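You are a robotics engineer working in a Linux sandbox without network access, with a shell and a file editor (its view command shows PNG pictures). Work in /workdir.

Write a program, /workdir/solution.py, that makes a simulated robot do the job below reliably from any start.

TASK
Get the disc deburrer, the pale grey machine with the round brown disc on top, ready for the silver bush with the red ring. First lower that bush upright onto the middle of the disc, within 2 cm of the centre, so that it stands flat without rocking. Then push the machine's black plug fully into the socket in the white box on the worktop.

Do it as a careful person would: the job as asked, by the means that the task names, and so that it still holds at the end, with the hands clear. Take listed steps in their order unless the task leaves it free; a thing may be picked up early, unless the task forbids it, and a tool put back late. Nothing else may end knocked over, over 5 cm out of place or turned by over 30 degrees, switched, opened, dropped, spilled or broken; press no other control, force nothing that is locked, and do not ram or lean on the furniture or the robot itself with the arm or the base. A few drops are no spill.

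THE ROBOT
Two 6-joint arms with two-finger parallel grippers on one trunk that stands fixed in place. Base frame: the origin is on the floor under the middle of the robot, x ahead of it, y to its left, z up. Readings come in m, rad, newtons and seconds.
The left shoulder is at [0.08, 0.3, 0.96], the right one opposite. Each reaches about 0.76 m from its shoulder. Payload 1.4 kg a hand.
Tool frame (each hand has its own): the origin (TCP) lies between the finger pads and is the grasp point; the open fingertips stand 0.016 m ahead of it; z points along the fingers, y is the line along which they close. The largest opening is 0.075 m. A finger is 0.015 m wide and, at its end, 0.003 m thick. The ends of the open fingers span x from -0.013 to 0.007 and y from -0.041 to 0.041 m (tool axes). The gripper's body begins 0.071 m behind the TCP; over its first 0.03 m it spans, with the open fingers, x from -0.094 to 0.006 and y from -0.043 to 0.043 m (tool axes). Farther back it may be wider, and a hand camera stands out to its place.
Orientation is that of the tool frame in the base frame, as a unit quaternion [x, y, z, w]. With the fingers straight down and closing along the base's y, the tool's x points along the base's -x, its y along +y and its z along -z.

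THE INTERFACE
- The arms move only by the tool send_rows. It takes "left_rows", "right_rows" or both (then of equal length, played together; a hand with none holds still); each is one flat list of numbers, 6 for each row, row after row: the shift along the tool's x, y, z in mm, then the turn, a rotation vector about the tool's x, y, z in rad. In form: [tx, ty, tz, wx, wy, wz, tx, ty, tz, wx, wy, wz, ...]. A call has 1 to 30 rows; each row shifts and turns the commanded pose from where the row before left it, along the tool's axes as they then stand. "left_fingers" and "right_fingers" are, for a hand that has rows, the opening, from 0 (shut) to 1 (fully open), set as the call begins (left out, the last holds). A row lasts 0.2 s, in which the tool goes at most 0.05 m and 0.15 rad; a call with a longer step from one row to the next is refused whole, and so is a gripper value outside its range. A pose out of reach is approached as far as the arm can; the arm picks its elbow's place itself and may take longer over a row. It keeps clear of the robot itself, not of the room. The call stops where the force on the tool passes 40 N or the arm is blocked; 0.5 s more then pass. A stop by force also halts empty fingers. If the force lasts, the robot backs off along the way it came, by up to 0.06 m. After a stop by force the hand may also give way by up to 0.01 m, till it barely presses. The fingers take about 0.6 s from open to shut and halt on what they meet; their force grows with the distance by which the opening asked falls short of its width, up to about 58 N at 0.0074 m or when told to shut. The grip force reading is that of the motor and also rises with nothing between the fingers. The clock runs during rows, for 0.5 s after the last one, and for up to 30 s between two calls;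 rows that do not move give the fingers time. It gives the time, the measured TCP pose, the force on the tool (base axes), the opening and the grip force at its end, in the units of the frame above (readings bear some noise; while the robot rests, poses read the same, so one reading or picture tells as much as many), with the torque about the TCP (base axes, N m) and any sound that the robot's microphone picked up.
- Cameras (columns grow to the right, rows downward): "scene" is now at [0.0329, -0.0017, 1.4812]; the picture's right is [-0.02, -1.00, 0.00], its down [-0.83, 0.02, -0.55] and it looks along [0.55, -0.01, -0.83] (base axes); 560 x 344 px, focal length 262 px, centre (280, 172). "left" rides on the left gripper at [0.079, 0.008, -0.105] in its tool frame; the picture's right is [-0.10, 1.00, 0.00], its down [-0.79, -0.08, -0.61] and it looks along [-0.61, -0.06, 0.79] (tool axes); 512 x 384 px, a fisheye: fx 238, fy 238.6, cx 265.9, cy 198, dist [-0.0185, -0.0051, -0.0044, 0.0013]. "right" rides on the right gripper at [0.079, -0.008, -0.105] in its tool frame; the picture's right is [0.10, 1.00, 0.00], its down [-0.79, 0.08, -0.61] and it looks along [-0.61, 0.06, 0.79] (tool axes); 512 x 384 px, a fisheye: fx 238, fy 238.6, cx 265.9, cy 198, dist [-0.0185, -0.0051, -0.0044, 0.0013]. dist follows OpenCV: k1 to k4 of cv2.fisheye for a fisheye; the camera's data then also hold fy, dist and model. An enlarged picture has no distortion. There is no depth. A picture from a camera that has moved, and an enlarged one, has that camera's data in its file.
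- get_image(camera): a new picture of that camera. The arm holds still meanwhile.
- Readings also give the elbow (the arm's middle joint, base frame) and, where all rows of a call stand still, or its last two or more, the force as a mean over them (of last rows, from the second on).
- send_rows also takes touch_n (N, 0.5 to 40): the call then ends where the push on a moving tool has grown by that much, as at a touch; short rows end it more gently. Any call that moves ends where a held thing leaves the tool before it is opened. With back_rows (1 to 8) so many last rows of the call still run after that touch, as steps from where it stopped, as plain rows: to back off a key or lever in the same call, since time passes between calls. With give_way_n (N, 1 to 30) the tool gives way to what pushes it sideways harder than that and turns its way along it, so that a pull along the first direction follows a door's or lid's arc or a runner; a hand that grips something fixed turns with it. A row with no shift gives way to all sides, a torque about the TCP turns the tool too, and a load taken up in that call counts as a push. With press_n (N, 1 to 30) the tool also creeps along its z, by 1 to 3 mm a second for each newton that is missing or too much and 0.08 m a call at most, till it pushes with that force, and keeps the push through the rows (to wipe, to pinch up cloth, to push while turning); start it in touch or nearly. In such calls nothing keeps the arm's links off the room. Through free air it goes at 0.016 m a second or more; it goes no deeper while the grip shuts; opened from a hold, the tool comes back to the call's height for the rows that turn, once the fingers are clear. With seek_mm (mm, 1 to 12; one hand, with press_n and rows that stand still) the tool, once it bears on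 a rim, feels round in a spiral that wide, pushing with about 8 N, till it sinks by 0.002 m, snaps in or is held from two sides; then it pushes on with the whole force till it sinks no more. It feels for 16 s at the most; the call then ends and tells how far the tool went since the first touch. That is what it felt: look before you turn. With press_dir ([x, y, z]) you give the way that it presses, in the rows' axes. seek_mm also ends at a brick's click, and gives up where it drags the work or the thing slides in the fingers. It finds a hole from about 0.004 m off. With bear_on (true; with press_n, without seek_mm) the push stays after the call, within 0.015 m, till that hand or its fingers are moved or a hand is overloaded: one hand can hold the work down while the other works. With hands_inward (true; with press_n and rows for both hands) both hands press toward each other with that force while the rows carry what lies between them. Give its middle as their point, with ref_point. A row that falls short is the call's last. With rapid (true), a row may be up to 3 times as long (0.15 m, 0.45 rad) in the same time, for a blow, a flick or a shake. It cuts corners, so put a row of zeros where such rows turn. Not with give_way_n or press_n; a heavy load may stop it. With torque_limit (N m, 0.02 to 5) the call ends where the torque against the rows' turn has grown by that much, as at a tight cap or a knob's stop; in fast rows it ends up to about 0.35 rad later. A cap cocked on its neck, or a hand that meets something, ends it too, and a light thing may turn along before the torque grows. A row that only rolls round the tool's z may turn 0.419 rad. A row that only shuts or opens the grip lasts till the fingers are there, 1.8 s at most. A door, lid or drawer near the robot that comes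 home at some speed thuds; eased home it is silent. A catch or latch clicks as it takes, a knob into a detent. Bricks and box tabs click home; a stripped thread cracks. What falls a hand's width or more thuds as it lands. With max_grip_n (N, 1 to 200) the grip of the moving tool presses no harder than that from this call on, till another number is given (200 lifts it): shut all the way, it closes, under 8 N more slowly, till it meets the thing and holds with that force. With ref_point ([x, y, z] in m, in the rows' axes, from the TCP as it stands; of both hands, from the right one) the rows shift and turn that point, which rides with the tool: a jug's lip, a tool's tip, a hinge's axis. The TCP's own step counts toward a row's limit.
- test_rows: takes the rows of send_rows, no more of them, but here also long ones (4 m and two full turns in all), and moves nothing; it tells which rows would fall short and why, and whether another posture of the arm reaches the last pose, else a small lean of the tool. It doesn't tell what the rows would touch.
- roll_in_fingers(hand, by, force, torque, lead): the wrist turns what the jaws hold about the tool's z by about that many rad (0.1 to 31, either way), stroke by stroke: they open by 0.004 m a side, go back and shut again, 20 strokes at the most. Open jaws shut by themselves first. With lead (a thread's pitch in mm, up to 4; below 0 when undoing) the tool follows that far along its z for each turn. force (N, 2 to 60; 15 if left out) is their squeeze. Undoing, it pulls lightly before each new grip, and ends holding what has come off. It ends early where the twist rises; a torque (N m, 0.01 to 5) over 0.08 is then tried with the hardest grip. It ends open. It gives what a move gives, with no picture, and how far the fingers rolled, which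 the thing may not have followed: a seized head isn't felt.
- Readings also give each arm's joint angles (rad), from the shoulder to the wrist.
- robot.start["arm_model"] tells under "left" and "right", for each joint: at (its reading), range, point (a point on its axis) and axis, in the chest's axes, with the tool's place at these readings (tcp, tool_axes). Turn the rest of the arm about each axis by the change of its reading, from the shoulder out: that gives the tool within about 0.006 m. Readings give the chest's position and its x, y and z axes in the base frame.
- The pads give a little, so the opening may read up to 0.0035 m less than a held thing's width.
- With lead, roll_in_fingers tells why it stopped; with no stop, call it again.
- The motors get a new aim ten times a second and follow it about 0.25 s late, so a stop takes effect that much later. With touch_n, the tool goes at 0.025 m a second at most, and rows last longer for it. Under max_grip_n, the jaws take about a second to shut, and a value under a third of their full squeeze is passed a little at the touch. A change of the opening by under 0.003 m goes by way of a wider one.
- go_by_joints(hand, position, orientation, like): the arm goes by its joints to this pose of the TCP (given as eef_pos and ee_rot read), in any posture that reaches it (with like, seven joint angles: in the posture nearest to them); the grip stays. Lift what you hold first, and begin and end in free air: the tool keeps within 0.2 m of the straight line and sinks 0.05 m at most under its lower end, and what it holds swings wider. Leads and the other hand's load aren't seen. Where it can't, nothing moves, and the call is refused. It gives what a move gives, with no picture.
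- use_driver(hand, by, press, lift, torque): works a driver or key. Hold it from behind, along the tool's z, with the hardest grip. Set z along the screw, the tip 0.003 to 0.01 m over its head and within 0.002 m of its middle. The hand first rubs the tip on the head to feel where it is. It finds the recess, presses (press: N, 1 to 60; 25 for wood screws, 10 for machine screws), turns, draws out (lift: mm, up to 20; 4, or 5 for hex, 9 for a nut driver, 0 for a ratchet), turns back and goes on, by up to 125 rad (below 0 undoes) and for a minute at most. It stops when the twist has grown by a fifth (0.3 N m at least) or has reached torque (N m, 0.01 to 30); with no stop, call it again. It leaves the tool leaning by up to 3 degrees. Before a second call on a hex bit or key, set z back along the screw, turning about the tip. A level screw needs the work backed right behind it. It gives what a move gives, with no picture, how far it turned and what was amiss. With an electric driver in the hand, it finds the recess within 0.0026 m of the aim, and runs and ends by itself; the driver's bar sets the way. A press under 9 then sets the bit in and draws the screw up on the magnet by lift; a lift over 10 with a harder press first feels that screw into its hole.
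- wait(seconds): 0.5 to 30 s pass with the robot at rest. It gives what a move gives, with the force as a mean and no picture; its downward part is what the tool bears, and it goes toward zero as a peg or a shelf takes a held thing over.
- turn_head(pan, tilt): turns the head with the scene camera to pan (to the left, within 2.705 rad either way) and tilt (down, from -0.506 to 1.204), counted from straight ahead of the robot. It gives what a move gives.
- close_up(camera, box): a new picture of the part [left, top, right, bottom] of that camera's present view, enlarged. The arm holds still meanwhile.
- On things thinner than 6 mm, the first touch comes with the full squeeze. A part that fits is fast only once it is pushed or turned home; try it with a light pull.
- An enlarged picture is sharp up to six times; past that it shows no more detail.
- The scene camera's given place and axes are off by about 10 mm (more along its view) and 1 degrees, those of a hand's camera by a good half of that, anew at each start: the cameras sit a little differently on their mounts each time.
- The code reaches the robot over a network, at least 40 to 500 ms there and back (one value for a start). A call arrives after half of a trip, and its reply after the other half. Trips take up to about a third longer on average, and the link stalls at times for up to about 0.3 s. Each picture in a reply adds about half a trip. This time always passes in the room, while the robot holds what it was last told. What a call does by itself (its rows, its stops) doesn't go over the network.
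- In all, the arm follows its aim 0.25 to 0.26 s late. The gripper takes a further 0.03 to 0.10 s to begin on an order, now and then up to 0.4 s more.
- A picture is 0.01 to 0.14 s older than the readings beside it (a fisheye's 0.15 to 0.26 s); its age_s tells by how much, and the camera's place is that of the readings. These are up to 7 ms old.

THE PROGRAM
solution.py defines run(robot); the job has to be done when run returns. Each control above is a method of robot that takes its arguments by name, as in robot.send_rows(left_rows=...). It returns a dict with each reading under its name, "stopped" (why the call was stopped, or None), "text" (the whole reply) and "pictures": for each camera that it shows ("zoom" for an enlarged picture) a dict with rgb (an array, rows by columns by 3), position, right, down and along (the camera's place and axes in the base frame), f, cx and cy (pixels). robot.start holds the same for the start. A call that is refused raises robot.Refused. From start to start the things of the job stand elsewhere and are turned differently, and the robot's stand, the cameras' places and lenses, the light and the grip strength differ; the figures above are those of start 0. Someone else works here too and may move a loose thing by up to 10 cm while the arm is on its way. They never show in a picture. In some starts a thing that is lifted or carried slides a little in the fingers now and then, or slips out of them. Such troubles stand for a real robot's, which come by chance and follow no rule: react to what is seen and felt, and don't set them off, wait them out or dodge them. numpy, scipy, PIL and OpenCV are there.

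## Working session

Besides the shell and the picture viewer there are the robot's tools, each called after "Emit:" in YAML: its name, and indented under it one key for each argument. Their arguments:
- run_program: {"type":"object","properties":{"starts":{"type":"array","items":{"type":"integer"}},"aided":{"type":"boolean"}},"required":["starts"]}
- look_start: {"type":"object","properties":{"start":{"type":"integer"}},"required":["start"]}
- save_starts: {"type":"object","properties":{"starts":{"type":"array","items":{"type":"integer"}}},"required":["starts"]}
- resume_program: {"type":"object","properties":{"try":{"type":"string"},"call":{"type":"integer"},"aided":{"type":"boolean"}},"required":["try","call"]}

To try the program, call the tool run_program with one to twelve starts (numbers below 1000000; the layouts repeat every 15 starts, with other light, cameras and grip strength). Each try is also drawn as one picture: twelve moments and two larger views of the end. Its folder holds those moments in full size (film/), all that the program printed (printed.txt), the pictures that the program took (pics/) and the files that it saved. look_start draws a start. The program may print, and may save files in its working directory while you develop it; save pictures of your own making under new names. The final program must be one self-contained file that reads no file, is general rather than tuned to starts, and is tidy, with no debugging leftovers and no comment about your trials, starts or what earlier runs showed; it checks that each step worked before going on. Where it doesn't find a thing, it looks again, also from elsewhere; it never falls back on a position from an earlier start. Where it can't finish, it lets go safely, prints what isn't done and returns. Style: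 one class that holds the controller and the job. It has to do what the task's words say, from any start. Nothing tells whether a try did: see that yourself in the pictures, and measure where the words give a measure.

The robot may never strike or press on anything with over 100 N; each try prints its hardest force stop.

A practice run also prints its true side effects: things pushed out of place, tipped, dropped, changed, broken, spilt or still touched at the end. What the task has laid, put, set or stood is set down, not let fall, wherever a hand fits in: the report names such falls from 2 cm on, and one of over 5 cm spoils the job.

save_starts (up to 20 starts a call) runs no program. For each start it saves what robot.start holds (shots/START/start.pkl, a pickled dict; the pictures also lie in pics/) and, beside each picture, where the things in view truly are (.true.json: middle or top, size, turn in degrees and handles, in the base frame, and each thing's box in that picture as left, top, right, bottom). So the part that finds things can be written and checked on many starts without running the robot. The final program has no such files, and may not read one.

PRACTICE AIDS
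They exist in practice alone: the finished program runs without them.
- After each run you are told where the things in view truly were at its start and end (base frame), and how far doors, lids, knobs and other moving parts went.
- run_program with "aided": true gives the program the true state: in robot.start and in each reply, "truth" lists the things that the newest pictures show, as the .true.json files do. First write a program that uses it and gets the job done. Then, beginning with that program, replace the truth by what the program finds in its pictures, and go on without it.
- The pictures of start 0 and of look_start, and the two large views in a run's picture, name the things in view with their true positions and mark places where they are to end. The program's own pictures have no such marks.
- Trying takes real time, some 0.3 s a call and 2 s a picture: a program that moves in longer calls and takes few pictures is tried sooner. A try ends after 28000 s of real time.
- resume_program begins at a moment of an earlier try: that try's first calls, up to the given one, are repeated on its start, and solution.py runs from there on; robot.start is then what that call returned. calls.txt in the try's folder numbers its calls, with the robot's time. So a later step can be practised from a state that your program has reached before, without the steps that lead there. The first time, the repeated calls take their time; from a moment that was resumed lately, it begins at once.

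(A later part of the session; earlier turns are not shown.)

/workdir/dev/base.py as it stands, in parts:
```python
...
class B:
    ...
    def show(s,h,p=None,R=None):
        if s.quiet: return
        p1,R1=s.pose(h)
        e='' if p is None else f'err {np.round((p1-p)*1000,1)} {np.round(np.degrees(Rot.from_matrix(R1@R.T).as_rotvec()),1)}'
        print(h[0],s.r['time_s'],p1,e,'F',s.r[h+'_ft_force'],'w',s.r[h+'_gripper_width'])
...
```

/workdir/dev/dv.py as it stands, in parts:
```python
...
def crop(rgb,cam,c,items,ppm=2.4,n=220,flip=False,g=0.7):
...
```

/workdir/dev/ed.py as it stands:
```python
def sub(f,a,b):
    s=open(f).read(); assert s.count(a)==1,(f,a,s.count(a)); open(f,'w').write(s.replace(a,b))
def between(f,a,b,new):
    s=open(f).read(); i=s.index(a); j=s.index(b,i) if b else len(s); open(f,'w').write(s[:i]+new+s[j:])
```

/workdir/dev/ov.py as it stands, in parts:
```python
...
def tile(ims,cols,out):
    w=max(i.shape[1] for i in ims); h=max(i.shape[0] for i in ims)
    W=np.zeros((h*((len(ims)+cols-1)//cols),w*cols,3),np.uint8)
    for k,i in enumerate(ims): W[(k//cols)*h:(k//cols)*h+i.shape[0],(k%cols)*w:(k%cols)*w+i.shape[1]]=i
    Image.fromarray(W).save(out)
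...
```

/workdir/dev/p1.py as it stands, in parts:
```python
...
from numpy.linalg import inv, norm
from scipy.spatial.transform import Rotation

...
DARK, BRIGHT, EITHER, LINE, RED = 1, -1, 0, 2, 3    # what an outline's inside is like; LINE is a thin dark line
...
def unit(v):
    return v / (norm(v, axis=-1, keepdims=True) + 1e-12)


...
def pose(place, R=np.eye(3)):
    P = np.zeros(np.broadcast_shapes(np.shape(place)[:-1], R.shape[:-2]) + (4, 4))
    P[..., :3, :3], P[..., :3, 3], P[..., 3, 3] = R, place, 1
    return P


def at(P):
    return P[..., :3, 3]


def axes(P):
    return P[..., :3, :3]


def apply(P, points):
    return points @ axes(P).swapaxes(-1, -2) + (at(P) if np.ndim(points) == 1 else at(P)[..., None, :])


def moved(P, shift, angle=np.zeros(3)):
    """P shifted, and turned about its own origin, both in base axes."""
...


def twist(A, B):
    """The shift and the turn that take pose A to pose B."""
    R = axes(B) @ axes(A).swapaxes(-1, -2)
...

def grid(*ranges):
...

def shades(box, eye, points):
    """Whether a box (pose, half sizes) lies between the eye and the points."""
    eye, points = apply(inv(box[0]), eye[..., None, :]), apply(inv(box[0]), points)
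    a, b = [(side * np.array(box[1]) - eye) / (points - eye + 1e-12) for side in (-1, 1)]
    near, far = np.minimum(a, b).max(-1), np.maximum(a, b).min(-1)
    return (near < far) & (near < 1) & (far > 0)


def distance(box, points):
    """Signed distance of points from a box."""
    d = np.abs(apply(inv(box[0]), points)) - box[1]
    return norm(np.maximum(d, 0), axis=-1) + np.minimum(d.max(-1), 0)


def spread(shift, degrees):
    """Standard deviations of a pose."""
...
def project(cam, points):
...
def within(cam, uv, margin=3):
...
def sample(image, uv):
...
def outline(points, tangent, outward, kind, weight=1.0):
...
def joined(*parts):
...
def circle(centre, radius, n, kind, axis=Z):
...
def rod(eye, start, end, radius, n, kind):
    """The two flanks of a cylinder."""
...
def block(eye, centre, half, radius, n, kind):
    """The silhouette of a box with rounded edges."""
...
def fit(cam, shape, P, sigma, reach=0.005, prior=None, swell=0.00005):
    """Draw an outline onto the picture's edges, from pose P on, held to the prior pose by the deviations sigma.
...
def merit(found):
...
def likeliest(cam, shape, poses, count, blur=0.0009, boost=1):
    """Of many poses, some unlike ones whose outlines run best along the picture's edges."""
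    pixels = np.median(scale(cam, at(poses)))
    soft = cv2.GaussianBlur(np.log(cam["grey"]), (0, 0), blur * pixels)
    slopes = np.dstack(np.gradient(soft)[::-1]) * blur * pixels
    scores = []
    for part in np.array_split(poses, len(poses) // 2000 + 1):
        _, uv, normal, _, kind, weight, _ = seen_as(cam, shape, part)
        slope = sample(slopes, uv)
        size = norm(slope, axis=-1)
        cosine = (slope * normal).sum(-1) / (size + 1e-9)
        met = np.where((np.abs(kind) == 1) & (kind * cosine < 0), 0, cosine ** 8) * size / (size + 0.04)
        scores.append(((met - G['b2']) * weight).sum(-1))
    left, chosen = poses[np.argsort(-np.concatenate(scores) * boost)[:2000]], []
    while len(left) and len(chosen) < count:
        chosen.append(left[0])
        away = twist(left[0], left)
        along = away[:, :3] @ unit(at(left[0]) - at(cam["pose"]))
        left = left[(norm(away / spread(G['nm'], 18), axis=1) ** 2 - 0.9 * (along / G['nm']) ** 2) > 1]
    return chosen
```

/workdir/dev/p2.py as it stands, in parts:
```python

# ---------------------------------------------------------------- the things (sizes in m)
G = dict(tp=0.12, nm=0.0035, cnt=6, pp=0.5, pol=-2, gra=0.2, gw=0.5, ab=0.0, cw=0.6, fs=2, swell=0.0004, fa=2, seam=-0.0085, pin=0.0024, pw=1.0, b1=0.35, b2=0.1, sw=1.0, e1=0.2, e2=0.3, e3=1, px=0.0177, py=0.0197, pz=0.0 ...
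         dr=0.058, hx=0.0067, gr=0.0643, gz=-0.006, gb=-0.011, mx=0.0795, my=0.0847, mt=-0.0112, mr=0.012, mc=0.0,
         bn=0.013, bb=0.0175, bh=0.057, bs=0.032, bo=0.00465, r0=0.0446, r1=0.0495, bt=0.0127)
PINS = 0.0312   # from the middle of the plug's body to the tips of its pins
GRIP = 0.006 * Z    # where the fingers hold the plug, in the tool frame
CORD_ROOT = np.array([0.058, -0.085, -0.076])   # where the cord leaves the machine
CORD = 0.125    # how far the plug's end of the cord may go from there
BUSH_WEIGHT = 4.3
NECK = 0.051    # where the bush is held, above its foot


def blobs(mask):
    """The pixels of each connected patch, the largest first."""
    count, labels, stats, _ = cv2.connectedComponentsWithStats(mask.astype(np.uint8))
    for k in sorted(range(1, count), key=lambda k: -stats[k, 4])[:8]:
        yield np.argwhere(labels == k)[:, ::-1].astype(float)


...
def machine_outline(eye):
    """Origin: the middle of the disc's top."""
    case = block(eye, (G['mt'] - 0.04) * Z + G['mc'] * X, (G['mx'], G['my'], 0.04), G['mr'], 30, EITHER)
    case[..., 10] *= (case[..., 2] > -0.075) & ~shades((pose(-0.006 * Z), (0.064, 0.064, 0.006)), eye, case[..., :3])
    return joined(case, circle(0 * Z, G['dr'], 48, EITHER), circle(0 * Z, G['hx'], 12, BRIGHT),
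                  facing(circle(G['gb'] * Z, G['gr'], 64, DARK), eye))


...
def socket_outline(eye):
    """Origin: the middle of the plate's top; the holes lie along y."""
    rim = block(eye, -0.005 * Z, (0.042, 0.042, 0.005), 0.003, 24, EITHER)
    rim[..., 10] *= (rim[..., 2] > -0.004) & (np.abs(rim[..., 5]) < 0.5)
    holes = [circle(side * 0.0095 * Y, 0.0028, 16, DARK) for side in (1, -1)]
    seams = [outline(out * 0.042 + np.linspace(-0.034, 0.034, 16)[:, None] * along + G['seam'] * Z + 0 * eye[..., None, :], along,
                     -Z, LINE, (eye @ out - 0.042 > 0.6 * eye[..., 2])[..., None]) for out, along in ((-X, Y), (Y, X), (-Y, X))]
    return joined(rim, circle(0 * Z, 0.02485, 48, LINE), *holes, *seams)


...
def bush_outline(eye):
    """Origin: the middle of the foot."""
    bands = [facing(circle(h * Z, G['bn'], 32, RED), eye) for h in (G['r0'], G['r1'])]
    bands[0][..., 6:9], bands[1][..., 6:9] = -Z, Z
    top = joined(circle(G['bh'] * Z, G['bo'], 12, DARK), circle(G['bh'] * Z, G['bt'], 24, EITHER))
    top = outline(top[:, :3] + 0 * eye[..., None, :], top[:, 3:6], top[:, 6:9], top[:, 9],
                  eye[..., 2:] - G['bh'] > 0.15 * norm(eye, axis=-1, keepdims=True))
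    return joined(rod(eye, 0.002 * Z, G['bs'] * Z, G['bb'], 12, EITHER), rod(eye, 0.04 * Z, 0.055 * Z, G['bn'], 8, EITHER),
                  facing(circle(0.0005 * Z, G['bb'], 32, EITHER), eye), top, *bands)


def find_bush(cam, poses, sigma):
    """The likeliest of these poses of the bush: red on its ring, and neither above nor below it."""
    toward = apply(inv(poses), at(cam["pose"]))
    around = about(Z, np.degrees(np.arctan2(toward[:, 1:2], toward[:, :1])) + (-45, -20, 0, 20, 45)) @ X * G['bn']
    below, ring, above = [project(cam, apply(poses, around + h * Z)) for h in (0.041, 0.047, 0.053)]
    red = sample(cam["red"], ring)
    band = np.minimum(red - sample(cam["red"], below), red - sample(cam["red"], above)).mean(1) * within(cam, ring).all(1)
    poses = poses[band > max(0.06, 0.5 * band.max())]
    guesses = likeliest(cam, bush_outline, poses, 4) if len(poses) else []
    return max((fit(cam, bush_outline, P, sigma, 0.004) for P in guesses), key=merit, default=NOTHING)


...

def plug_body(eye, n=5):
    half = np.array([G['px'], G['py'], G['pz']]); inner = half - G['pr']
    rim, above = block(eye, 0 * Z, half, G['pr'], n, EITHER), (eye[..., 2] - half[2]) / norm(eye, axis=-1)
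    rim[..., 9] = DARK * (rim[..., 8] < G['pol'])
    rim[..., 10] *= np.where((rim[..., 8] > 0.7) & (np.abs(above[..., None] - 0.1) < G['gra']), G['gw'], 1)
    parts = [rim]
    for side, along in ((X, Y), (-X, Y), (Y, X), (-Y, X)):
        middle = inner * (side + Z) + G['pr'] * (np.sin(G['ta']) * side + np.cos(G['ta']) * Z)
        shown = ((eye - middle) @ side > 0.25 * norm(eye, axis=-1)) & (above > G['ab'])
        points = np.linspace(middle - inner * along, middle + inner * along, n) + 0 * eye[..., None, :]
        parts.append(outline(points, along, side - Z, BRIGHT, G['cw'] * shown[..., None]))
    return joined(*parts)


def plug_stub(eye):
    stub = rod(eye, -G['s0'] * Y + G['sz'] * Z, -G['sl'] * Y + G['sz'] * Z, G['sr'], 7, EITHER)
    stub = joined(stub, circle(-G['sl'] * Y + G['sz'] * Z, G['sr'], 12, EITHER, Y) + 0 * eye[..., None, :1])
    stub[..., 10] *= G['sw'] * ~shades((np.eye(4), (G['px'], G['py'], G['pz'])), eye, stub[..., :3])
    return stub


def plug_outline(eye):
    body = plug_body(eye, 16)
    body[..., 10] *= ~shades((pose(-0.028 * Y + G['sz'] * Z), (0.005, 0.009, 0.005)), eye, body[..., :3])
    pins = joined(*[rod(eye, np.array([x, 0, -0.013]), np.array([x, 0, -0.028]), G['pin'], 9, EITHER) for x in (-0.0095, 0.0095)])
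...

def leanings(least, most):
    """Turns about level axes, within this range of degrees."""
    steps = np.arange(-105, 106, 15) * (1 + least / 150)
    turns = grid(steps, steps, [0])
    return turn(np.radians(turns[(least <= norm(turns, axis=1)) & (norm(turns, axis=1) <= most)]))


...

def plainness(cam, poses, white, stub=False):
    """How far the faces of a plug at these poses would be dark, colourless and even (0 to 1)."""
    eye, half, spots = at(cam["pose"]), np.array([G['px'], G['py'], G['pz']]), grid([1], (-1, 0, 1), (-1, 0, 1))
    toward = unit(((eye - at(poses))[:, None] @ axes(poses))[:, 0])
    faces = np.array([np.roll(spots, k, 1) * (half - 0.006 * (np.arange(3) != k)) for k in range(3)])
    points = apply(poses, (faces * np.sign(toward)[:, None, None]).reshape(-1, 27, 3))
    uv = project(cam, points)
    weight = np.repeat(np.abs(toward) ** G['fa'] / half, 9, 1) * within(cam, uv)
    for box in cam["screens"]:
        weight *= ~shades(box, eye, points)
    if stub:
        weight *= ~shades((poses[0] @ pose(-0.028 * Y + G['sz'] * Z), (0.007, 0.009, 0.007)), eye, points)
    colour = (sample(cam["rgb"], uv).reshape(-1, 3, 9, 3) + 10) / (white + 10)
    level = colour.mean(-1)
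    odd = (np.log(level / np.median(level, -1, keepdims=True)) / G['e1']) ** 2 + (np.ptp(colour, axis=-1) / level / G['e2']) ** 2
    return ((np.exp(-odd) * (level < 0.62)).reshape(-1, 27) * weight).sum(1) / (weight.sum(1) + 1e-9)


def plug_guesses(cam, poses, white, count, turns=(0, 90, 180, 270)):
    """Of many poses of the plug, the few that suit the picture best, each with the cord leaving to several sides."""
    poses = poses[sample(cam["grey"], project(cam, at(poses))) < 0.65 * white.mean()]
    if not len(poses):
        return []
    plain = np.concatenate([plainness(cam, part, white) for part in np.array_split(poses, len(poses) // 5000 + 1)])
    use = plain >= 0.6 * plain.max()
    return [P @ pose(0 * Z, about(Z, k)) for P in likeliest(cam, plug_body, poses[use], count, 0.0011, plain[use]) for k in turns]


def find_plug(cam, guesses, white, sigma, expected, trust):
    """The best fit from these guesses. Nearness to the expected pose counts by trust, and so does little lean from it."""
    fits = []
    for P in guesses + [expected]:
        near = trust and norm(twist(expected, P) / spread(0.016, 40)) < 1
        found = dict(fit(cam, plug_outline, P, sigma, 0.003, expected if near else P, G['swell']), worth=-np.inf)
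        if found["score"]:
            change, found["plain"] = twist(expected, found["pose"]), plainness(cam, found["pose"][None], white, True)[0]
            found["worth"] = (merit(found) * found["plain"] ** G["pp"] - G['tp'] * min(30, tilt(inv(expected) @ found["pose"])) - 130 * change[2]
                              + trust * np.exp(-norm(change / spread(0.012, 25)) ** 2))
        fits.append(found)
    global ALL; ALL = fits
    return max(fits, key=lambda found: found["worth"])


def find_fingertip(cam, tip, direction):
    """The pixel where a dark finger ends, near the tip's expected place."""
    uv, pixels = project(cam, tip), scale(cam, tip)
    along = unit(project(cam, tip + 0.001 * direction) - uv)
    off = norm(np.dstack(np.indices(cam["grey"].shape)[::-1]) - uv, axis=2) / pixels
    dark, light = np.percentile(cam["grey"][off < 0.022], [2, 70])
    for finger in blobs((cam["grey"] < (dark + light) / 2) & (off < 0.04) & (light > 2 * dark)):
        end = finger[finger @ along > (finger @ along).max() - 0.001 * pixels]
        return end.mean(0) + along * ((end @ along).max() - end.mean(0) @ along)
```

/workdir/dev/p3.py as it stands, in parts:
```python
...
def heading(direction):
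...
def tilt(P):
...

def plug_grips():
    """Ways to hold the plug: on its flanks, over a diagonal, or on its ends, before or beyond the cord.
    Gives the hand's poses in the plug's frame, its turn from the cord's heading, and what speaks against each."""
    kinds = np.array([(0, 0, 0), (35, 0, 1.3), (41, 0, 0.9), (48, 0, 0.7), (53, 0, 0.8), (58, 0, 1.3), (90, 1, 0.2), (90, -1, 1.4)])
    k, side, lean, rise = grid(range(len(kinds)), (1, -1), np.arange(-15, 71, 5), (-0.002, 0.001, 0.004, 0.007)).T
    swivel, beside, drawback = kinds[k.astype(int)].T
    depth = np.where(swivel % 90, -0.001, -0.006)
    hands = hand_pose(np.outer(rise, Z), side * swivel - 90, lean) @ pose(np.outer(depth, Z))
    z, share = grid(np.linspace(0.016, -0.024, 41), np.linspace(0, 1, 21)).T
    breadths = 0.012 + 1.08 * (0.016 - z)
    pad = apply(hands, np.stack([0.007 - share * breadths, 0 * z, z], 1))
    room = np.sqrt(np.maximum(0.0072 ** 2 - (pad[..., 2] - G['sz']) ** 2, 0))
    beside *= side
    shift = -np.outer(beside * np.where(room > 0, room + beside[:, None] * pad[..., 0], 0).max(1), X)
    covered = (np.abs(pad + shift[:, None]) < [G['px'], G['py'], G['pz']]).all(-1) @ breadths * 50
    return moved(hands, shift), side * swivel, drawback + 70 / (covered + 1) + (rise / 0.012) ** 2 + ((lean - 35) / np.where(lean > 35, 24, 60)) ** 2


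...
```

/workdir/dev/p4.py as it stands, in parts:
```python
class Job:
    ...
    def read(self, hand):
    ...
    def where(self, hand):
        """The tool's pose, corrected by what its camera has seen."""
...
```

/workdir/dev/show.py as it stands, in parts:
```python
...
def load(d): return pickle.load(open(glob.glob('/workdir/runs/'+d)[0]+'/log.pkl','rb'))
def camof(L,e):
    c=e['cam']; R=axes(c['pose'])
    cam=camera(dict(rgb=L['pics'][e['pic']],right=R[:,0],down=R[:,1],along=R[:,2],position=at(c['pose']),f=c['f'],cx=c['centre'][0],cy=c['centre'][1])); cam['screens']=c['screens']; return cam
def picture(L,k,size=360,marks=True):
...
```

```bash
cd /workdir/dev; mkdir -p old/v48; cp p?.py old/v48/; python3 - <<'E'
from ed import *
sub('p1.py',"from scipy.spatial.transform import Rotation","from scipy.spatial import ConvexHull\nfrom scipy.spatial.transform import Rotation")
between('p1.py','def shades(','def distance(','''def cuboid(P, half):
    """The planes round a box: a point p is inside where planes @ (p, 1) < 0."""
    normals = np.vstack([axes(P).T, -axes(P).T])
    return np.c_[normals, -normals @ at(P) - np.tile(half, 2)]


def shades(planes, eye, points, margin=0.0):
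    """Whether the solid inside these planes lies between the eye and the points."""
    a, b = [p @ planes[:, :3].T + planes[:, 3] - margin for p in (eye[..., None, :], points)]
    share = a / (a - b + 1e-12)
    near, far = np.where(a > b, share, -np.inf).max(-1), np.where(a < b, share, np.inf).min(-1)
    return (near < far) & (near < 1) & (far > 0)


''')
sub('p1.py','''    for box in cam["screens"]:
        shown &= ~shades((box[0], np.add(box[1], 0.0015)), eye, points)''','''    for screen in cam["screens"]:
        shown &= ~shades(screen, eye, points, 0.0015)''')
sub('p1.py',"G['b1']","0.35"); sub('p1.py',"G['b2']","0.1")
sub('p1.py',"(norm(away / spread(G['nm'], 18), axis=1) ** 2 - 0.9 * (along / G['nm']) ** 2) > 1","norm(away / spread(0.0035, 18), axis=1) ** 2 - 0.9 * (along / 0.0035) ** 2 > 1")
between('p1.py','# ---------------------------------------------------------------- the things',None,'''# ---------------------------------------------------------------- the things (sizes in m)
# The plug's frame has its origin in the middle of the body, x along the row of pins, z up; the cord leaves along -y.

PLUG = np.array([0.0177, 0.0197, 0.012])        # half sizes of the plug's body
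ROUNDING = 0.0056                               # of its edges
STUB = np.array([0, -0.033, 0.0018])            # the end of the stiff sleeve round the cord
PINS = 0.0312                                   # from the middle of the body to the tips of the pins
CORD_ROOT = np.array([0.058, -0.085, -0.076])   # where the cord leaves the machine, from the middle of the disc
CORD = 0.125                                    # how far the sleeve may go from there
DISC = 0.058                                    # radius
BUSH_HEIGHT, BARREL, NECK = 0.057, 0.0175, 0.013
RING = 0.047                                    # the red ring's height on the bush
BUSH_WEIGHT = 4.3                               # N
''')
s=open('p2.py').read()
R=[("block(eye, (G['mt'] - 0.04) * Z + G['mc'] * X, (G['mx'], G['my'], 0.04), G['mr'], 30, EITHER)","block(eye, -0.0512 * Z, (0.0795, 0.0847, 0.04), 0.012, 30, EITHER)"),
("shades((pose(-0.006 * Z), (0.064, 0.064, 0.006)), eye","shades(cuboid(pose(-0.006 * Z), (0.064, 0.064, 0.006)), eye"),
("G['dr']","DISC"),("G['hx']","0.0067"),("G['gb']","-0.011"),("G['gr']","0.0643"),(" + G['seam'] * Z"," - 0.0085 * Z"),
("G['bn']","NECK"),("(G['r0'], G['r1'])","(RING - 0.0024, RING + 0.0025)"),("G['bh']","BUSH_HEIGHT"),("G['bo']","0.00465"),("G['bt']","0.0127"),("G['bs']","0.032"),("G['bb']","BARREL"),
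("(0.041, 0.047, 0.053)","(RING - 0.006, RING, RING + 0.006)")]
for a,b in R:
    assert a in s,a; s=s.replace(a,b)
open('p2.py','w').write(s)
between('p2.py','def plug_body(','def leanings(','''def plug_body(eye, n=5):
    """The silhouette, and the edges between the lighter top and the sides."""
    inner, rim = PLUG - ROUNDING, block(eye, 0 * Z, PLUG, ROUNDING, n, EITHER)
    above = (eye[..., 2] - PLUG[2]) / norm(eye, axis=-1)
    rim[..., 10] *= np.where((rim[..., 8] > 0.7) & (np.abs(above[..., None] - 0.1) < 0.2), 0.5, 1)
    parts = [rim]
    for side, along in ((X, Y), (-X, Y), (Y, X), (-Y, X)):
        middle = inner * (side + Z) + ROUNDING * (np.sin(0.5) * side + np.cos(0.5) * Z)
        shown = ((eye - middle) @ side > 0.25 * norm(eye, axis=-1)) & (above > 0)
        points = np.linspace(middle - inner * along, middle + inner * along, n) + 0 * eye[..., None, :]
        parts.append(outline(points, along, side - Z, BRIGHT, 0.6 * shown[..., None]))
    return joined(*parts)


def plug_outline(eye):
    body = plug_body(eye, 16)
    body[..., 10] *= ~shades(cuboid(pose(STUB + 0.005 * Y), (0.005, 0.009, 0.005)), eye, body[..., :3])
    pins = [rod(eye, x * X - 0.013 * Z, x * X - 0.028 * Z, 0.0024, 9, EITHER) for x in (-0.0095, 0.0095)]
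    rest = joined(rod(eye, STUB + 0.011 * Y, STUB, 0.0053, 7, EITHER), circle(STUB, 0.0053, 12, EITHER, Y), *pins)
    rest[..., 10] *= ~shades(cuboid(np.eye(4), PLUG), eye, rest[..., :3])
    return joined(body, rest)


''')
between('p2.py','def plainness(','def plug_guesses(','''def plainness(cam, poses, white, screens=()):
    """How far the faces of a plug at these poses would be dark, colourless and even (0 to 1)."""
    eye, spots = at(cam["pose"]), grid([1], (-1, 0, 1), (-1, 0, 1))
    toward = unit(((eye - at(poses))[:, None] @ axes(poses))[:, 0])
    faces = np.array([np.roll(spots, k, 1) * (PLUG - 0.006 * (np.arange(3) != k)) for k in range(3)])
    points = apply(poses, (faces * np.sign(toward)[:, None, None]).reshape(-1, 27, 3))
    uv = project(cam, points)
    weight = np.repeat(toward ** 2 / PLUG, 9, 1) * within(cam, uv)
    for screen in [*cam["screens"], *screens]:
        weight *= ~shades(screen, eye, points)
    colour = (sample(cam["rgb"], uv).reshape(-1, 3, 9, 3) + 10) / (white + 10)
    level = colour.mean(-1)
    uneven, tinted = np.log(level / np.median(level, -1, keepdims=True)), np.ptp(colour, axis=-1) / level
    plain = np.exp(-(uneven / 0.2) ** 2 - (tinted / 0.3) ** 2) * (level < 0.62)
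    return (plain.reshape(-1, 27) * weight).sum(1) / (weight.sum(1) + 1e-9)


''')
between('p2.py','def find_plug(','def find_fingertip(','''def find_plug(cam, guesses, white, sigma, expected, trust):
    """The best fit from these guesses. Nearness to the expected pose counts by trust, and so does little lean from it."""
    fits = []
    for P in guesses + [expected]:
        near = trust and norm(twist(expected, P) / spread(0.016, 40)) < 1
        found = dict(fit(cam, plug_outline, P, sigma, 0.003, expected if near else P, 0.0004), worth=-np.inf)
        if found["score"]:
            P, change = found["pose"], twist(expected, found["pose"])
            plain = plainness(cam, P[None], white, [cuboid(P @ pose(STUB + 0.005 * Y), (0.007, 0.009, 0.007))])[0]
            found["worth"] = (merit(found) * plain ** 0.5 - 0.12 * min(30, tilt(inv(expected) @ P)) - 130 * change[2]
                              + trust * np.exp(-norm(change / spread(0.012, 25)) ** 2))
        fits.append(found)
    global ALL; ALL = fits  # dev
    return max(fits, key=lambda found: found["worth"])


''')
sub('p3.py',"G['sz']","STUB[2]")
s=open('p3.py').read().replace("[G['px'], G['py'], G['pz']]","PLUG"); open('p3.py','w').write(s)
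sub('p3.py','def plug_grips():','''def hand_solids(P, width):
    """What a hand at this pose hides from a camera: two wedges and the gripper's body."""
    z, share, outer = grid((0.016, -0.05), (0, 1), (0, 1)).T
    finger = np.stack([0.007 - share * (0.012 + 1.08 * (0.016 - z)), width / 2 + outer * (0.008 - 0.31 * z), z], 1)
    wedges = [ConvexHull(apply(P, finger * [1, side, 1])).equations for side in (1, -1)]
    body = cuboid(P @ pose([-0.044, 0, -0.14]), (0.05, 0.055, 0.095))
    return [np.unique(planes.round(7), axis=0) for planes in wedges] + [body]


def plug_grips():''')
E
grep -n "G\[" p*.py | cut -c1-160
cat > t_fuse.py <<'E'
exec(open('/workdir/dev/show.py').read().rsplit("if __name__",1)[0])
def items(runs):
    for d in sorted(sum([glob.glob('/workdir/runs/%s_start*'%r) for r in runs],[])):
        L=load(d.split('/')[-1]); st=L['state']; eye=None
        for e in L['log']:
            if e['fn']=='find_plug': eye=at(e['cam']['pose']); white=st['white']['scene']
            if e['tag']=='aimed':
                T={t['name']:t for t in e['truth']}['disc deburrer plug']; ref=st['T0']['socket']['centre']
                yield dict(run=d.split('/')[-1],L=L,e=e,eye=eye,S=st['socket'],c=np.array(T['centre'])-[ref[0],ref[1],.909],yaw=T['yaw'],tilt=T.get('tilt',0),white=white)
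def err(it,P):
    d=(apply(P,-0.0103*Z)-at(it['S']))@axes(it['S'])-it['c']
    return np.r_[d*1000,(heading(axes(it['S']).T@P[:3,0])-it['yaw']+180)%360-180,tilt(P)-it['tilt']]
ims=[]
for it in items(sys.argv[1:]):
    e=it['e']; cam=camof(it['L'],e); P=e['plug']; cam['screens']=hand_solids(e['hand'],e['width'])
    line=unit(at(P)-it['eye']); sigma=np.diag(spread(0.0012,2)); sigma[:3,:3]+=0.005*np.outer(line,line)
    fits=[fit(cam,plug_outline,moved(P,k*line),sigma,0.002,P,0.0003) for k in np.arange(-0.012,0.013,0.003)]
    f=max(fits,key=merit)
    print(it['run'],e['pic'],'az %.0f'%heading(e['hand'][:3,2]),np.round(err(it,P),1),'->',np.round(err(it,f['pose']),1) if f['score'] else '','%.2f %.2f'%(f['score'],f['shown']))
    if it['run'] not in [r for r,_ in ims]: ims.append((it['run'],crop(it['L']['pics'][e['pic']],cam,at(P),[(plug_outline,f['pose'],(255,0,255))] if f['score'] else [],3.2,260)))
tile([i for _,i in ims],5,'/workdir/dev/t.png')
E
OMP_NUM_THREADS=1 python3 t_fuse.py 047 048
```

```text
p2.py:30:    case = block(eye, (G['mt'] - 0.04) * Z + G['mc'] * X, (G['mx'], G['my'], 0.04), G['mr'], 30, EITHER)
p2.py:32:    return joined(case, circle(0 * Z, G['dr'], 48, EITHER), circle(0 * Z, G['hx'], 12, BRIGHT),
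p2.py:33:                  facing(circle(G['gb'] * Z, G['gr'], 64, DARK), eye))
p2.py:47:                place = eye + (np.r_[middle, eye[2] - 1] - eye) * G['dr'] / radius
p2.py:79:    seams = [outline(out * 0.042 + np.linspace(-0.034, 0.034, 16)[:, None] * along + G['seam'] * Z + 0 * eye[..., None, :], along,
p2.py:111:    bands = [facing(circle(h * Z, G['bn'], 32, RED), eye) for h in (G['r0'], G['r1'])]
p2.py:113:    top = joined(circle(G['bh'] * Z, G['bo'], 12, DARK), circle(G['bh'] * Z, G['bt'], 24, EITHER))
p2.py:115:                  eye[..., 2:] - G['bh'] > 0.15 * norm(eye, axis=-1, keepdims=True))
p2.py:116:    return joined(rod(eye, 0.002 * Z, G['bs'] * Z, G['bb'], 12, EITHER), rod(eye, 0.04 * Z, 0.055 * Z, G['bn'], 8, EITHER),
p2.py:117:                  facing(circle(0.0005 * Z, G['bb'], 32, EITHER), eye), top, *bands)
p2.py:123:    around = about(Z, np.degrees(np.arctan2(toward[:, 1:2], toward[:, :1])) + (-45, -20, 0, 20, 45)) @ X * G['bn']
p2.py:143:    half = np.array([G['px'], G['py'], G['pz']]); inner = half - G['pr']
p2.py:144:    rim, above = block(eye, 0 * Z, half, G['pr'], n, EITHER), (eye[..., 2] - half[2]) / norm(eye, axis=-1)
p2.py:145:    rim[..., 9] = DARK * (rim[..., 8] < G['pol'])
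p2.py:146:    rim[..., 10] *= np.where((rim[..., 8] > 0.7) & (np.abs(above[..., None] - 0.1) < G['gra']), G['gw'], 1)
p2.py:149:        middle = inner * (side + Z) + G['pr'] * (np.sin(G['ta']) * side + np.cos(G['ta']) * Z)
p2.py:150:        shown = ((eye - middle) @ side > 0.25 * norm(eye, axis=-1)) & (above > G['ab'])
p2.py:152:        parts.append(outline(points, along, side - Z, BRIGHT, G['cw'] * shown[..., None]))
p2.py:157:    stub = rod(eye, -G['s0'] * Y + G['sz'] * Z, -G['sl'] * Y + G['sz'] * Z, G['sr'], 7, EITHER)
p2.py:158:    stub = joined(stub, circle(-G['sl'] * Y + G['sz'] * Z, G['sr'], 12, EITHER, Y) + 0 * eye[..., None, :1])
p2.py:159:    stub[..., 10] *= G['sw'] * ~shades((np.eye(4), (G['px'], G['py'], G['pz'])), eye, stub[..., :3])
p2.py:165:    body[..., 10] *= ~shades((pose(-0.028 * Y + G['sz'] * Z), (0.005, 0.009, 0.005)), eye, body[..., :3])
p2.py:166:    pins = joined(*[rod(eye, np.array([x, 0, -0.013]), np.array([x, 0, -0.028]), G['pin'], 9, EITHER) for x in (-0.0095, 0.0095)])
p2.py:167:    pins[..., 10] *= G['pw'] * ~shades((np.eye(4), (G['px'], G['py'], G['pz'])), eye, pins[..., :3])
p2.py:187:    eye, half, spots = at(cam["pose"]), np.array([G['px'], G['py'], G['pz']]), grid([1], (-1, 0, 1), (-1, 0, 1))
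p2.py:192:    weight = np.repeat(np.abs(toward) ** G['fa'] / half, 9, 1) * within(cam, uv)
p2.py:196:        weight *= ~shades((poses[0] @ pose(-0.028 * Y + G['sz'] * Z), (0.007, 0.009, 0.007)), eye, points)
p2.py:199:    odd = (np.log(level / np.median(level, -1, keepdims=True)) / G['e1']) ** 2 + (np.ptp(colour, axis=-1) / level / G['e2']) ** 2
p2.py:218:        found = dict(fit(cam, plug_outline, P, sigma, 0.003, expected if near else P, G['swell']), worth=-np.inf)
p2.py:221:            found["worth"] = (merit(found) * found["plain"] ** G["pp"] - G['tp'] * min(30, tilt(inv(expected) @ found["pose"])) - 130 * change[2]
p3.py:100:    room = np.sqrt(np.maximum(0.0072 ** 2 - (pad[..., 2] - G['sz']) ** 2, 0))
p3.py:103:    covered = (np.abs(pad + shift[:, None]) < [G['px'], G['py'], G['pz']]).all(-1) @ breadths * 50
p3.py:109:    return 2 * np.abs(held[..., 1, :3]) @ [G['px'], G['py'], G['pz']]
p6.py:20:        guesses = sum((plug_guesses(cam, poses, self.white[name], G['cnt'], **options) for poses in groups), [])
p6.py:66:        flat = abs(width - 2 * (G['px'], G['py'])[k]) < 0.0009
p6.py:74:        cam["screens"] = [(here @ pose([-0.015, side * (width / 2 + 0.006), -0.012]), (0.021, 0.006, 0.027)) for side in (1, -1)][:G['fs']]
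p6.py:221:            self.snap(self.head_view(at(self.socket) + 0.02 * Z, 0.15), 'aimed'); _LOG[-1].update(plug=self.where('right') @ self.plug_held, hand=selfTraceback (most recent call last):
  File "<stdin>", line 23, in <module>
  File "/workdir/dev/ed.py", line 4, in between
    s=open(f).read(); i=s.index(a); j=s.index(b,i) if b else len(s); open(f,'w').write(s[:i]+new+s[j:])
                        ~~~~~~~^^^
ValueError: substring not found
Traceback (most recent call last):
  File "/workdir/dev/t_fuse.py", line 15, in <module>
    e=it['e']; cam=camof(it['L'],e); P=e['plug']; cam['screens']=hand_solids(e['hand'],e['width'])
                                                                 ^^^^^^^^^^^
NameError: name 'hand_solids' is not defined. Did you mean: 'hand_points'?
```

View /workdir/dev/t.png

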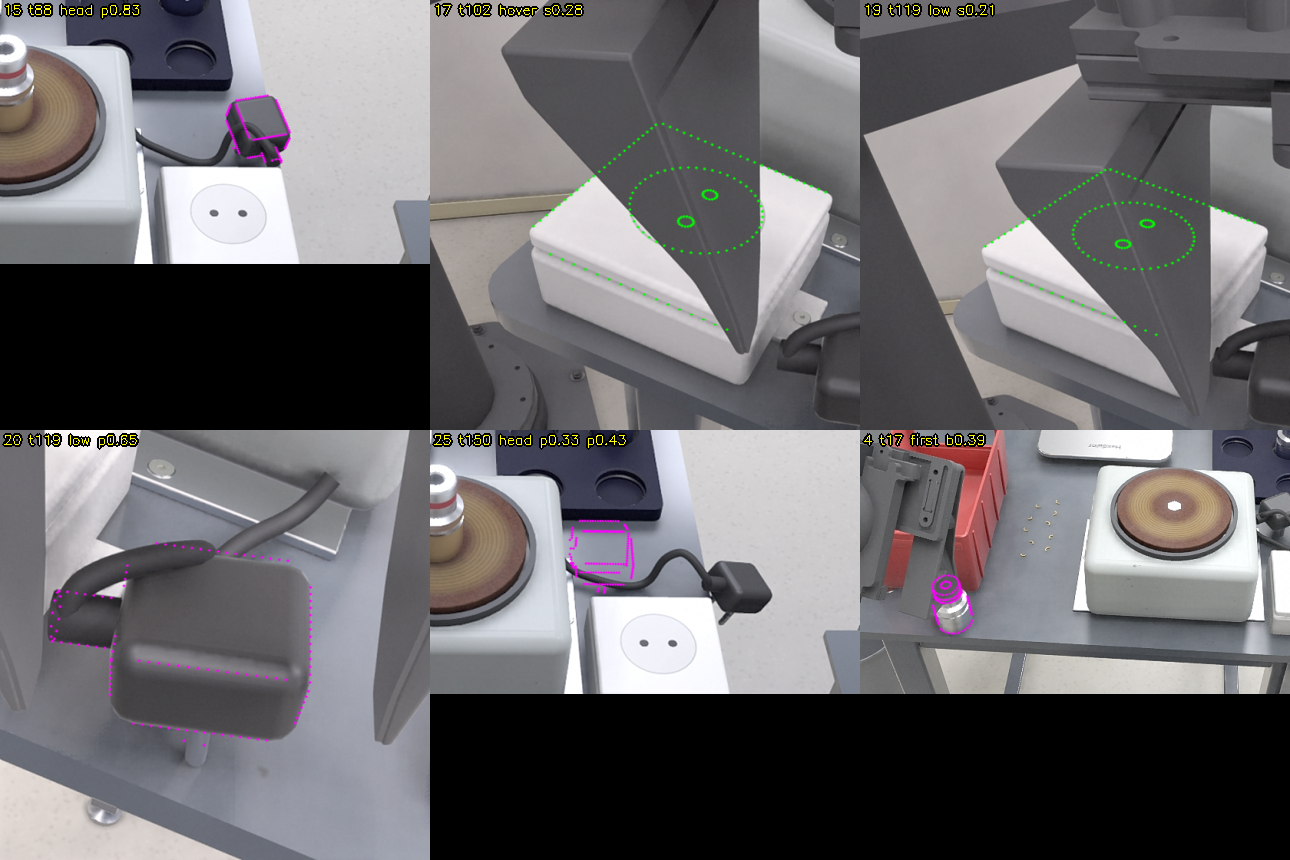

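```bash
cd /workdir/dev; python3 - <<'E'
from ed import *
between('p2.py','# ---------------------------------------------------------------- the things','def blobs(','''# ---------------------------------------------------------------- the things (sizes in m)
# The plug's frame has its origin in the middle of the body, x along the row of pins, z up; the cord leaves along -y.

PLUG = np.array([0.0177, 0.0197, 0.012])        # half sizes of the plug's body
ROUNDING = 0.0056                               # of its edges
STUB = np.array([0, -0.033, 0.0018])            # the end of the stiff sleeve round the cord
PINS = 0.0312                                   # from the middle of the body to the tips of the pins
CORD_ROOT = np.array([0.058, -0.085, -0.076])   # where the cord leaves the machine, from the middle of the disc
CORD = 0.125                                    # how far the sleeve may go from there
DISC = 0.058                                    # radius
BUSH_HEIGHT, BARREL, NECK = 0.057, 0.0175, 0.013
RING = 0.047                                    # the red ring's height on the bush
BUSH_WEIGHT = 4.3                               # N


''')
s=open('p2.py').read()
R=[("block(eye, (G['mt'] - 0.04) * Z + G['mc'] * X, (G['mx'], G['my'], 0.04), G['mr'], 30, EITHER)","block(eye, -0.0512 * Z, (0.0795, 0.0847, 0.04), 0.012, 30, EITHER)"),
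("shades((pose(-0.006 * Z), (0.064, 0.064, 0.006)), eye","shades(cuboid(pose(-0.006 * Z), (0.064, 0.064, 0.006)), eye"),
("G['dr']","DISC"),("G['hx']","0.0067"),("G['gb']","-0.011"),("G['gr']","0.0643"),(" + G['seam'] * Z"," - 0.0085 * Z"),
("G['bn']","NECK"),("(G['r0'], G['r1'])","(RING - 0.0024, RING + 0.0025)"),("G['bh']","BUSH_HEIGHT"),("G['bo']","0.00465"),("G['bt']","0.0127"),("G['bs']","0.032"),("G['bb']","BARREL"),
("(0.041, 0.047, 0.053)","(RING - 0.006, RING, RING + 0.006)")]
for a,b in R:
    assert a in s,a; s=s.replace(a,b)
open('p2.py','w').write(s)
between('p2.py','def plug_body(','def leanings(','''def plug_body(eye, n=5):
    """The silhouette, and the edges between the lighter top and the sides."""
    inner, rim = PLUG - ROUNDING, block(eye, 0 * Z, PLUG, ROUNDING, n, EITHER)
    above = (eye[..., 2] - PLUG[2]) / norm(eye, axis=-1)
    rim[..., 10] *= np.where((rim[..., 8] > 0.7) & (np.abs(above[..., None] - 0.1) < 0.2), 0.5, 1)
    parts = [rim]
    for side, along in ((X, Y), (-X, Y), (Y, X), (-Y, X)):
        middle = inner * (side + Z) + ROUNDING * (np.sin(0.5) * side + np.cos(0.5) * Z)
        shown = ((eye - middle) @ side > 0.25 * norm(eye, axis=-1)) & (above > 0)
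        points = np.linspace(middle - inner * along, middle + inner * along, n) + 0 * eye[..., None, :]
        parts.append(outline(points, along, side - Z, BRIGHT, 0.6 * shown[..., None]))
    return joined(*parts)


def plug_outline(eye):
    body = plug_body(eye, 16)
    body[..., 10] *= ~shades(cuboid(pose(STUB + 0.005 * Y), (0.005, 0.009, 0.005)), eye, body[..., :3])
    pins = [rod(eye, x * X - 0.013 * Z, x * X - 0.028 * Z, 0.0024, 9, EITHER) for x in (-0.0095, 0.0095)]
    rest = joined(rod(eye, STUB + 0.011 * Y, STUB, 0.0053, 7, EITHER), circle(STUB, 0.0053, 12, EITHER, Y), *pins)
    rest[..., 10] *= ~shades(cuboid(np.eye(4), PLUG), eye, rest[..., :3])
    return joined(body, rest)


''')
between('p2.py','def plainness(','def plug_guesses(','''def plainness(cam, poses, white, screens=()):
    """How far the faces of a plug at these poses would be dark, colourless and even (0 to 1)."""
    eye, spots = at(cam["pose"]), grid([1], (-1, 0, 1), (-1, 0, 1))
    toward = unit(((eye - at(poses))[:, None] @ axes(poses))[:, 0])
    faces = np.array([np.roll(spots, k, 1) * (PLUG - 0.006 * (np.arange(3) != k)) for k in range(3)])
    points = apply(poses, (faces * np.sign(toward)[:, None, None]).reshape(-1, 27, 3))
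    uv = project(cam, points)
    weight = np.repeat(toward ** 2 / PLUG, 9, 1) * within(cam, uv)
    for screen in [*cam["screens"], *screens]:
        weight *= ~shades(screen, eye, points)
    colour = (sample(cam["rgb"], uv).reshape(-1, 3, 9, 3) + 10) / (white + 10)
    level = colour.mean(-1)
    uneven, tinted = np.log(level / np.median(level, -1, keepdims=True)), np.ptp(colour, axis=-1) / level
    plain = np.exp(-(uneven / 0.2) ** 2 - (tinted / 0.3) ** 2) * (level < 0.62)
    return (plain.reshape(-1, 27) * weight).sum(1) / (weight.sum(1) + 1e-9)


''')
between('p2.py','def find_plug(','def find_fingertip(','''def find_plug(cam, guesses, white, sigma, expected, trust):
    """The best fit from these guesses. Nearness to the expected pose counts by trust, and so does little lean from it."""
    fits = []
    for P in guesses + [expected]:
        near = trust and norm(twist(expected, P) / spread(0.016, 40)) < 1
        found = dict(fit(cam, plug_outline, P, sigma, 0.003, expected if near else P, 0.0004), worth=-np.inf)
        if found["score"]:
            P, change = found["pose"], twist(expected, found["pose"])
            plain = plainness(cam, P[None], white, [cuboid(P @ pose(STUB + 0.005 * Y), (0.007, 0.009, 0.007))])[0]
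            found["worth"] = (merit(found) * plain ** 0.5 - 0.12 * min(30, tilt(inv(expected) @ P)) - 130 * change[2]
                              + trust * np.exp(-norm(change / spread(0.012, 25)) ** 2))
        fits.append(found)
    global ALL; ALL = fits  # dev
    return max(fits, key=lambda found: found["worth"])


''')
sub('p3.py',"G['sz']","STUB[2]")
s=open('p3.py').read().replace("[G['px'], G['py'], G['pz']]","PLUG"); open('p3.py','w').write(s)
sub('p3.py','def plug_grips():','''def hand_solids(P, width):
    """What a hand at this pose hides from a camera: two wedges and the gripper's body."""
    z, share, outer = grid((0.016, -0.05), (0, 1), (0, 1)).T
    finger = np.stack([0.007 - share * (0.012 + 1.08 * (0.016 - z)), width / 2 + outer * (0.008 - 0.31 * z), z], 1)
    wedges = [ConvexHull(apply(P, finger * [1, side, 1])).equations for side in (1, -1)]
    body = cuboid(P @ pose([-0.044, 0, -0.14]), (0.05, 0.055, 0.095))
    return [np.unique(planes.round(7), axis=0) for planes in wedges] + [body]


def plug_grips():''')
sub('show.py',"cam['screens']=c['screens']","cam['screens']=[cuboid(*b) if isinstance(b,tuple) else b for b in c['screens']]")
E
grep -n "G\[" p*.py | cut -c1-100; OMP_NUM_THREADS=1 python3 t_fuse.py 047 048
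```

```text
p2.py:148:    above = (eye[..., 2] - PLUG[2]) / norm(eye, axis=-1)
p6.py:20:        guesses = sum((plug_guesses(cam, poses, self.white[name], G['cnt'], **options) for 
p6.py:66:        flat = abs(width - 2 * (G['px'], G['py'])[k]) < 0.0009
p6.py:74:        cam["screens"] = [(here @ pose([-0.015, side * (width / 2 + 0.006), -0.012]), (0.02
p6.py:221:            self.snap(self.head_view(at(self.socket) + 0.02 * Z, 0.15), 'aimed'); _LOG[-1]
047_start0 27 az 87 [ 0.1 -0.9 -0.1 -1.2 -0.7] -> [ 0.2  0.4 -0.4 -0.1  0.5] 0.81 0.72
047_start1 35 az 80 [ 0.2 -0.9 -0.6 -0.  -0.5] -> [ 0.1 -0.2 -0.4 -0.5 -1. ] 0.83 0.76
047_start3 34 az 81 [-2.3  8.4 -2.9  2.3 -0.6] -> [-1.6  1.4 -1.3  1.6 -1.3] 0.66 0.62
047_start3 39 az 82 [-0.8  9.  -1.7  2.3  0.5] -> [-0.2  0.8 -0.3  1.5  0.6] 0.74 0.65
047_start3 44 az 82 [ 0.3 12.5 -1.4  1.4  0.2] -> [ 0.1  1.1 -0.2  0.7  0.8] 0.75 0.59
047_start3 49 az 83 [-0.4 12.4 -2.2  1.6  0.1] -> [-0.4  0.5 -0.9  0.6  0.1] 0.72 0.65
047_start3 54 az 82 [ 0.8 12.8 -1.1  1.3  0.7] -> [ 0.2  0.6 -0.8  0.6  1.2] 0.76 0.69
047_start3 59 az 82 [-1.8 13.2 -3.4  1.3  0.6] -> [-0.3  0.2 -1.   0.6  1.2] 0.75 0.64
047_start3 77 az 35 [-2.  -1.3  0.1  0.9 -1.9] -> [-0.9  0.2 -0.8  0.6 -1.6] 0.92 0.10
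047_start4 27 az 0 [-0.3 -0.9 -0.3 -0.1 -0.4] -> [-0.3 -0.2 -0.5 -0.1 -0.2] 0.86 0.40
047_start6 27 az 0 [-0.5  0.3 -1.3  0.  -0.8] ->  0.00 0.00
048_start10 27 az 1 [-2.  -1.8 -0.9  1.2 -0.9] -> [ 0.7 -0.7 -2.3  1.  -0.7] 0.90 0.36
048_start10 32 az 0 [-2.2 -0.4 -0.3  1.  -0.7] -> [-0.1  0.1 -1.1  0.8 -0.7] 0.81 0.36
048_start12 27 az 0 [-1.  -0.9 -1.   0.8 -0.6] -> [ 1.3  0.  -1.8  0.9 -0.5] 0.93 0.26
048_start13 39 az 76 [ 0.7 -1.5 -0.2 -0.1 -1.1] -> [ 0.7  0.6 -0.3 -0.4 -2.3] 0.84 0.63
048_start13 44 az 78 [ 3.  -1.5 -0.5  0.3  0. ] -> [ 1.7  0.  -1.9  0.2 -1.1] 0.81 0.72
048_start7 27 az 88 [-0.8 -1.9 -0.9  0.9 -1.2] -> [ 0.1  0.5 -0.7 -0.2  0.8] 0.80 0.76
048_start8 27 az -57 [-1.5  3.3 -1.7  0.9 -0.6] ->  0.00 0.00
048_start8 32 az -55 [-1.2  2.3 -0.2  1.2  0.3] ->  0.00 0.00
048_start8 37 az -55 [-1.   2.2 -0.1  1.2  0.4] ->  0.00 0.00
048_start8 42 az -56 [-1.1  1.1 -0.6  1.1  0.3] ->  0.00 0.00
048_start8 47 az -56 [-1.3  1.7 -0.4  0.9  0.1] ->  0.00 0.00
048_start8 52 az -55 [-1.2  1.7  0.1  0.1  0. ] ->  0.00 0.00
048_start9 27 az 79 [-0.5 -2.9 -0.9  0.4 -0.5] -> [ 0.3  0.3 -1.2  0.3 -0.4] 0.79 0.78
048_start9 32 az 79 [-0.4 -2.3 -0.   0.5 -1.2] -> [ 0.2  0.5 -0.2  0.4 -1.2] 0.78 0.82
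```

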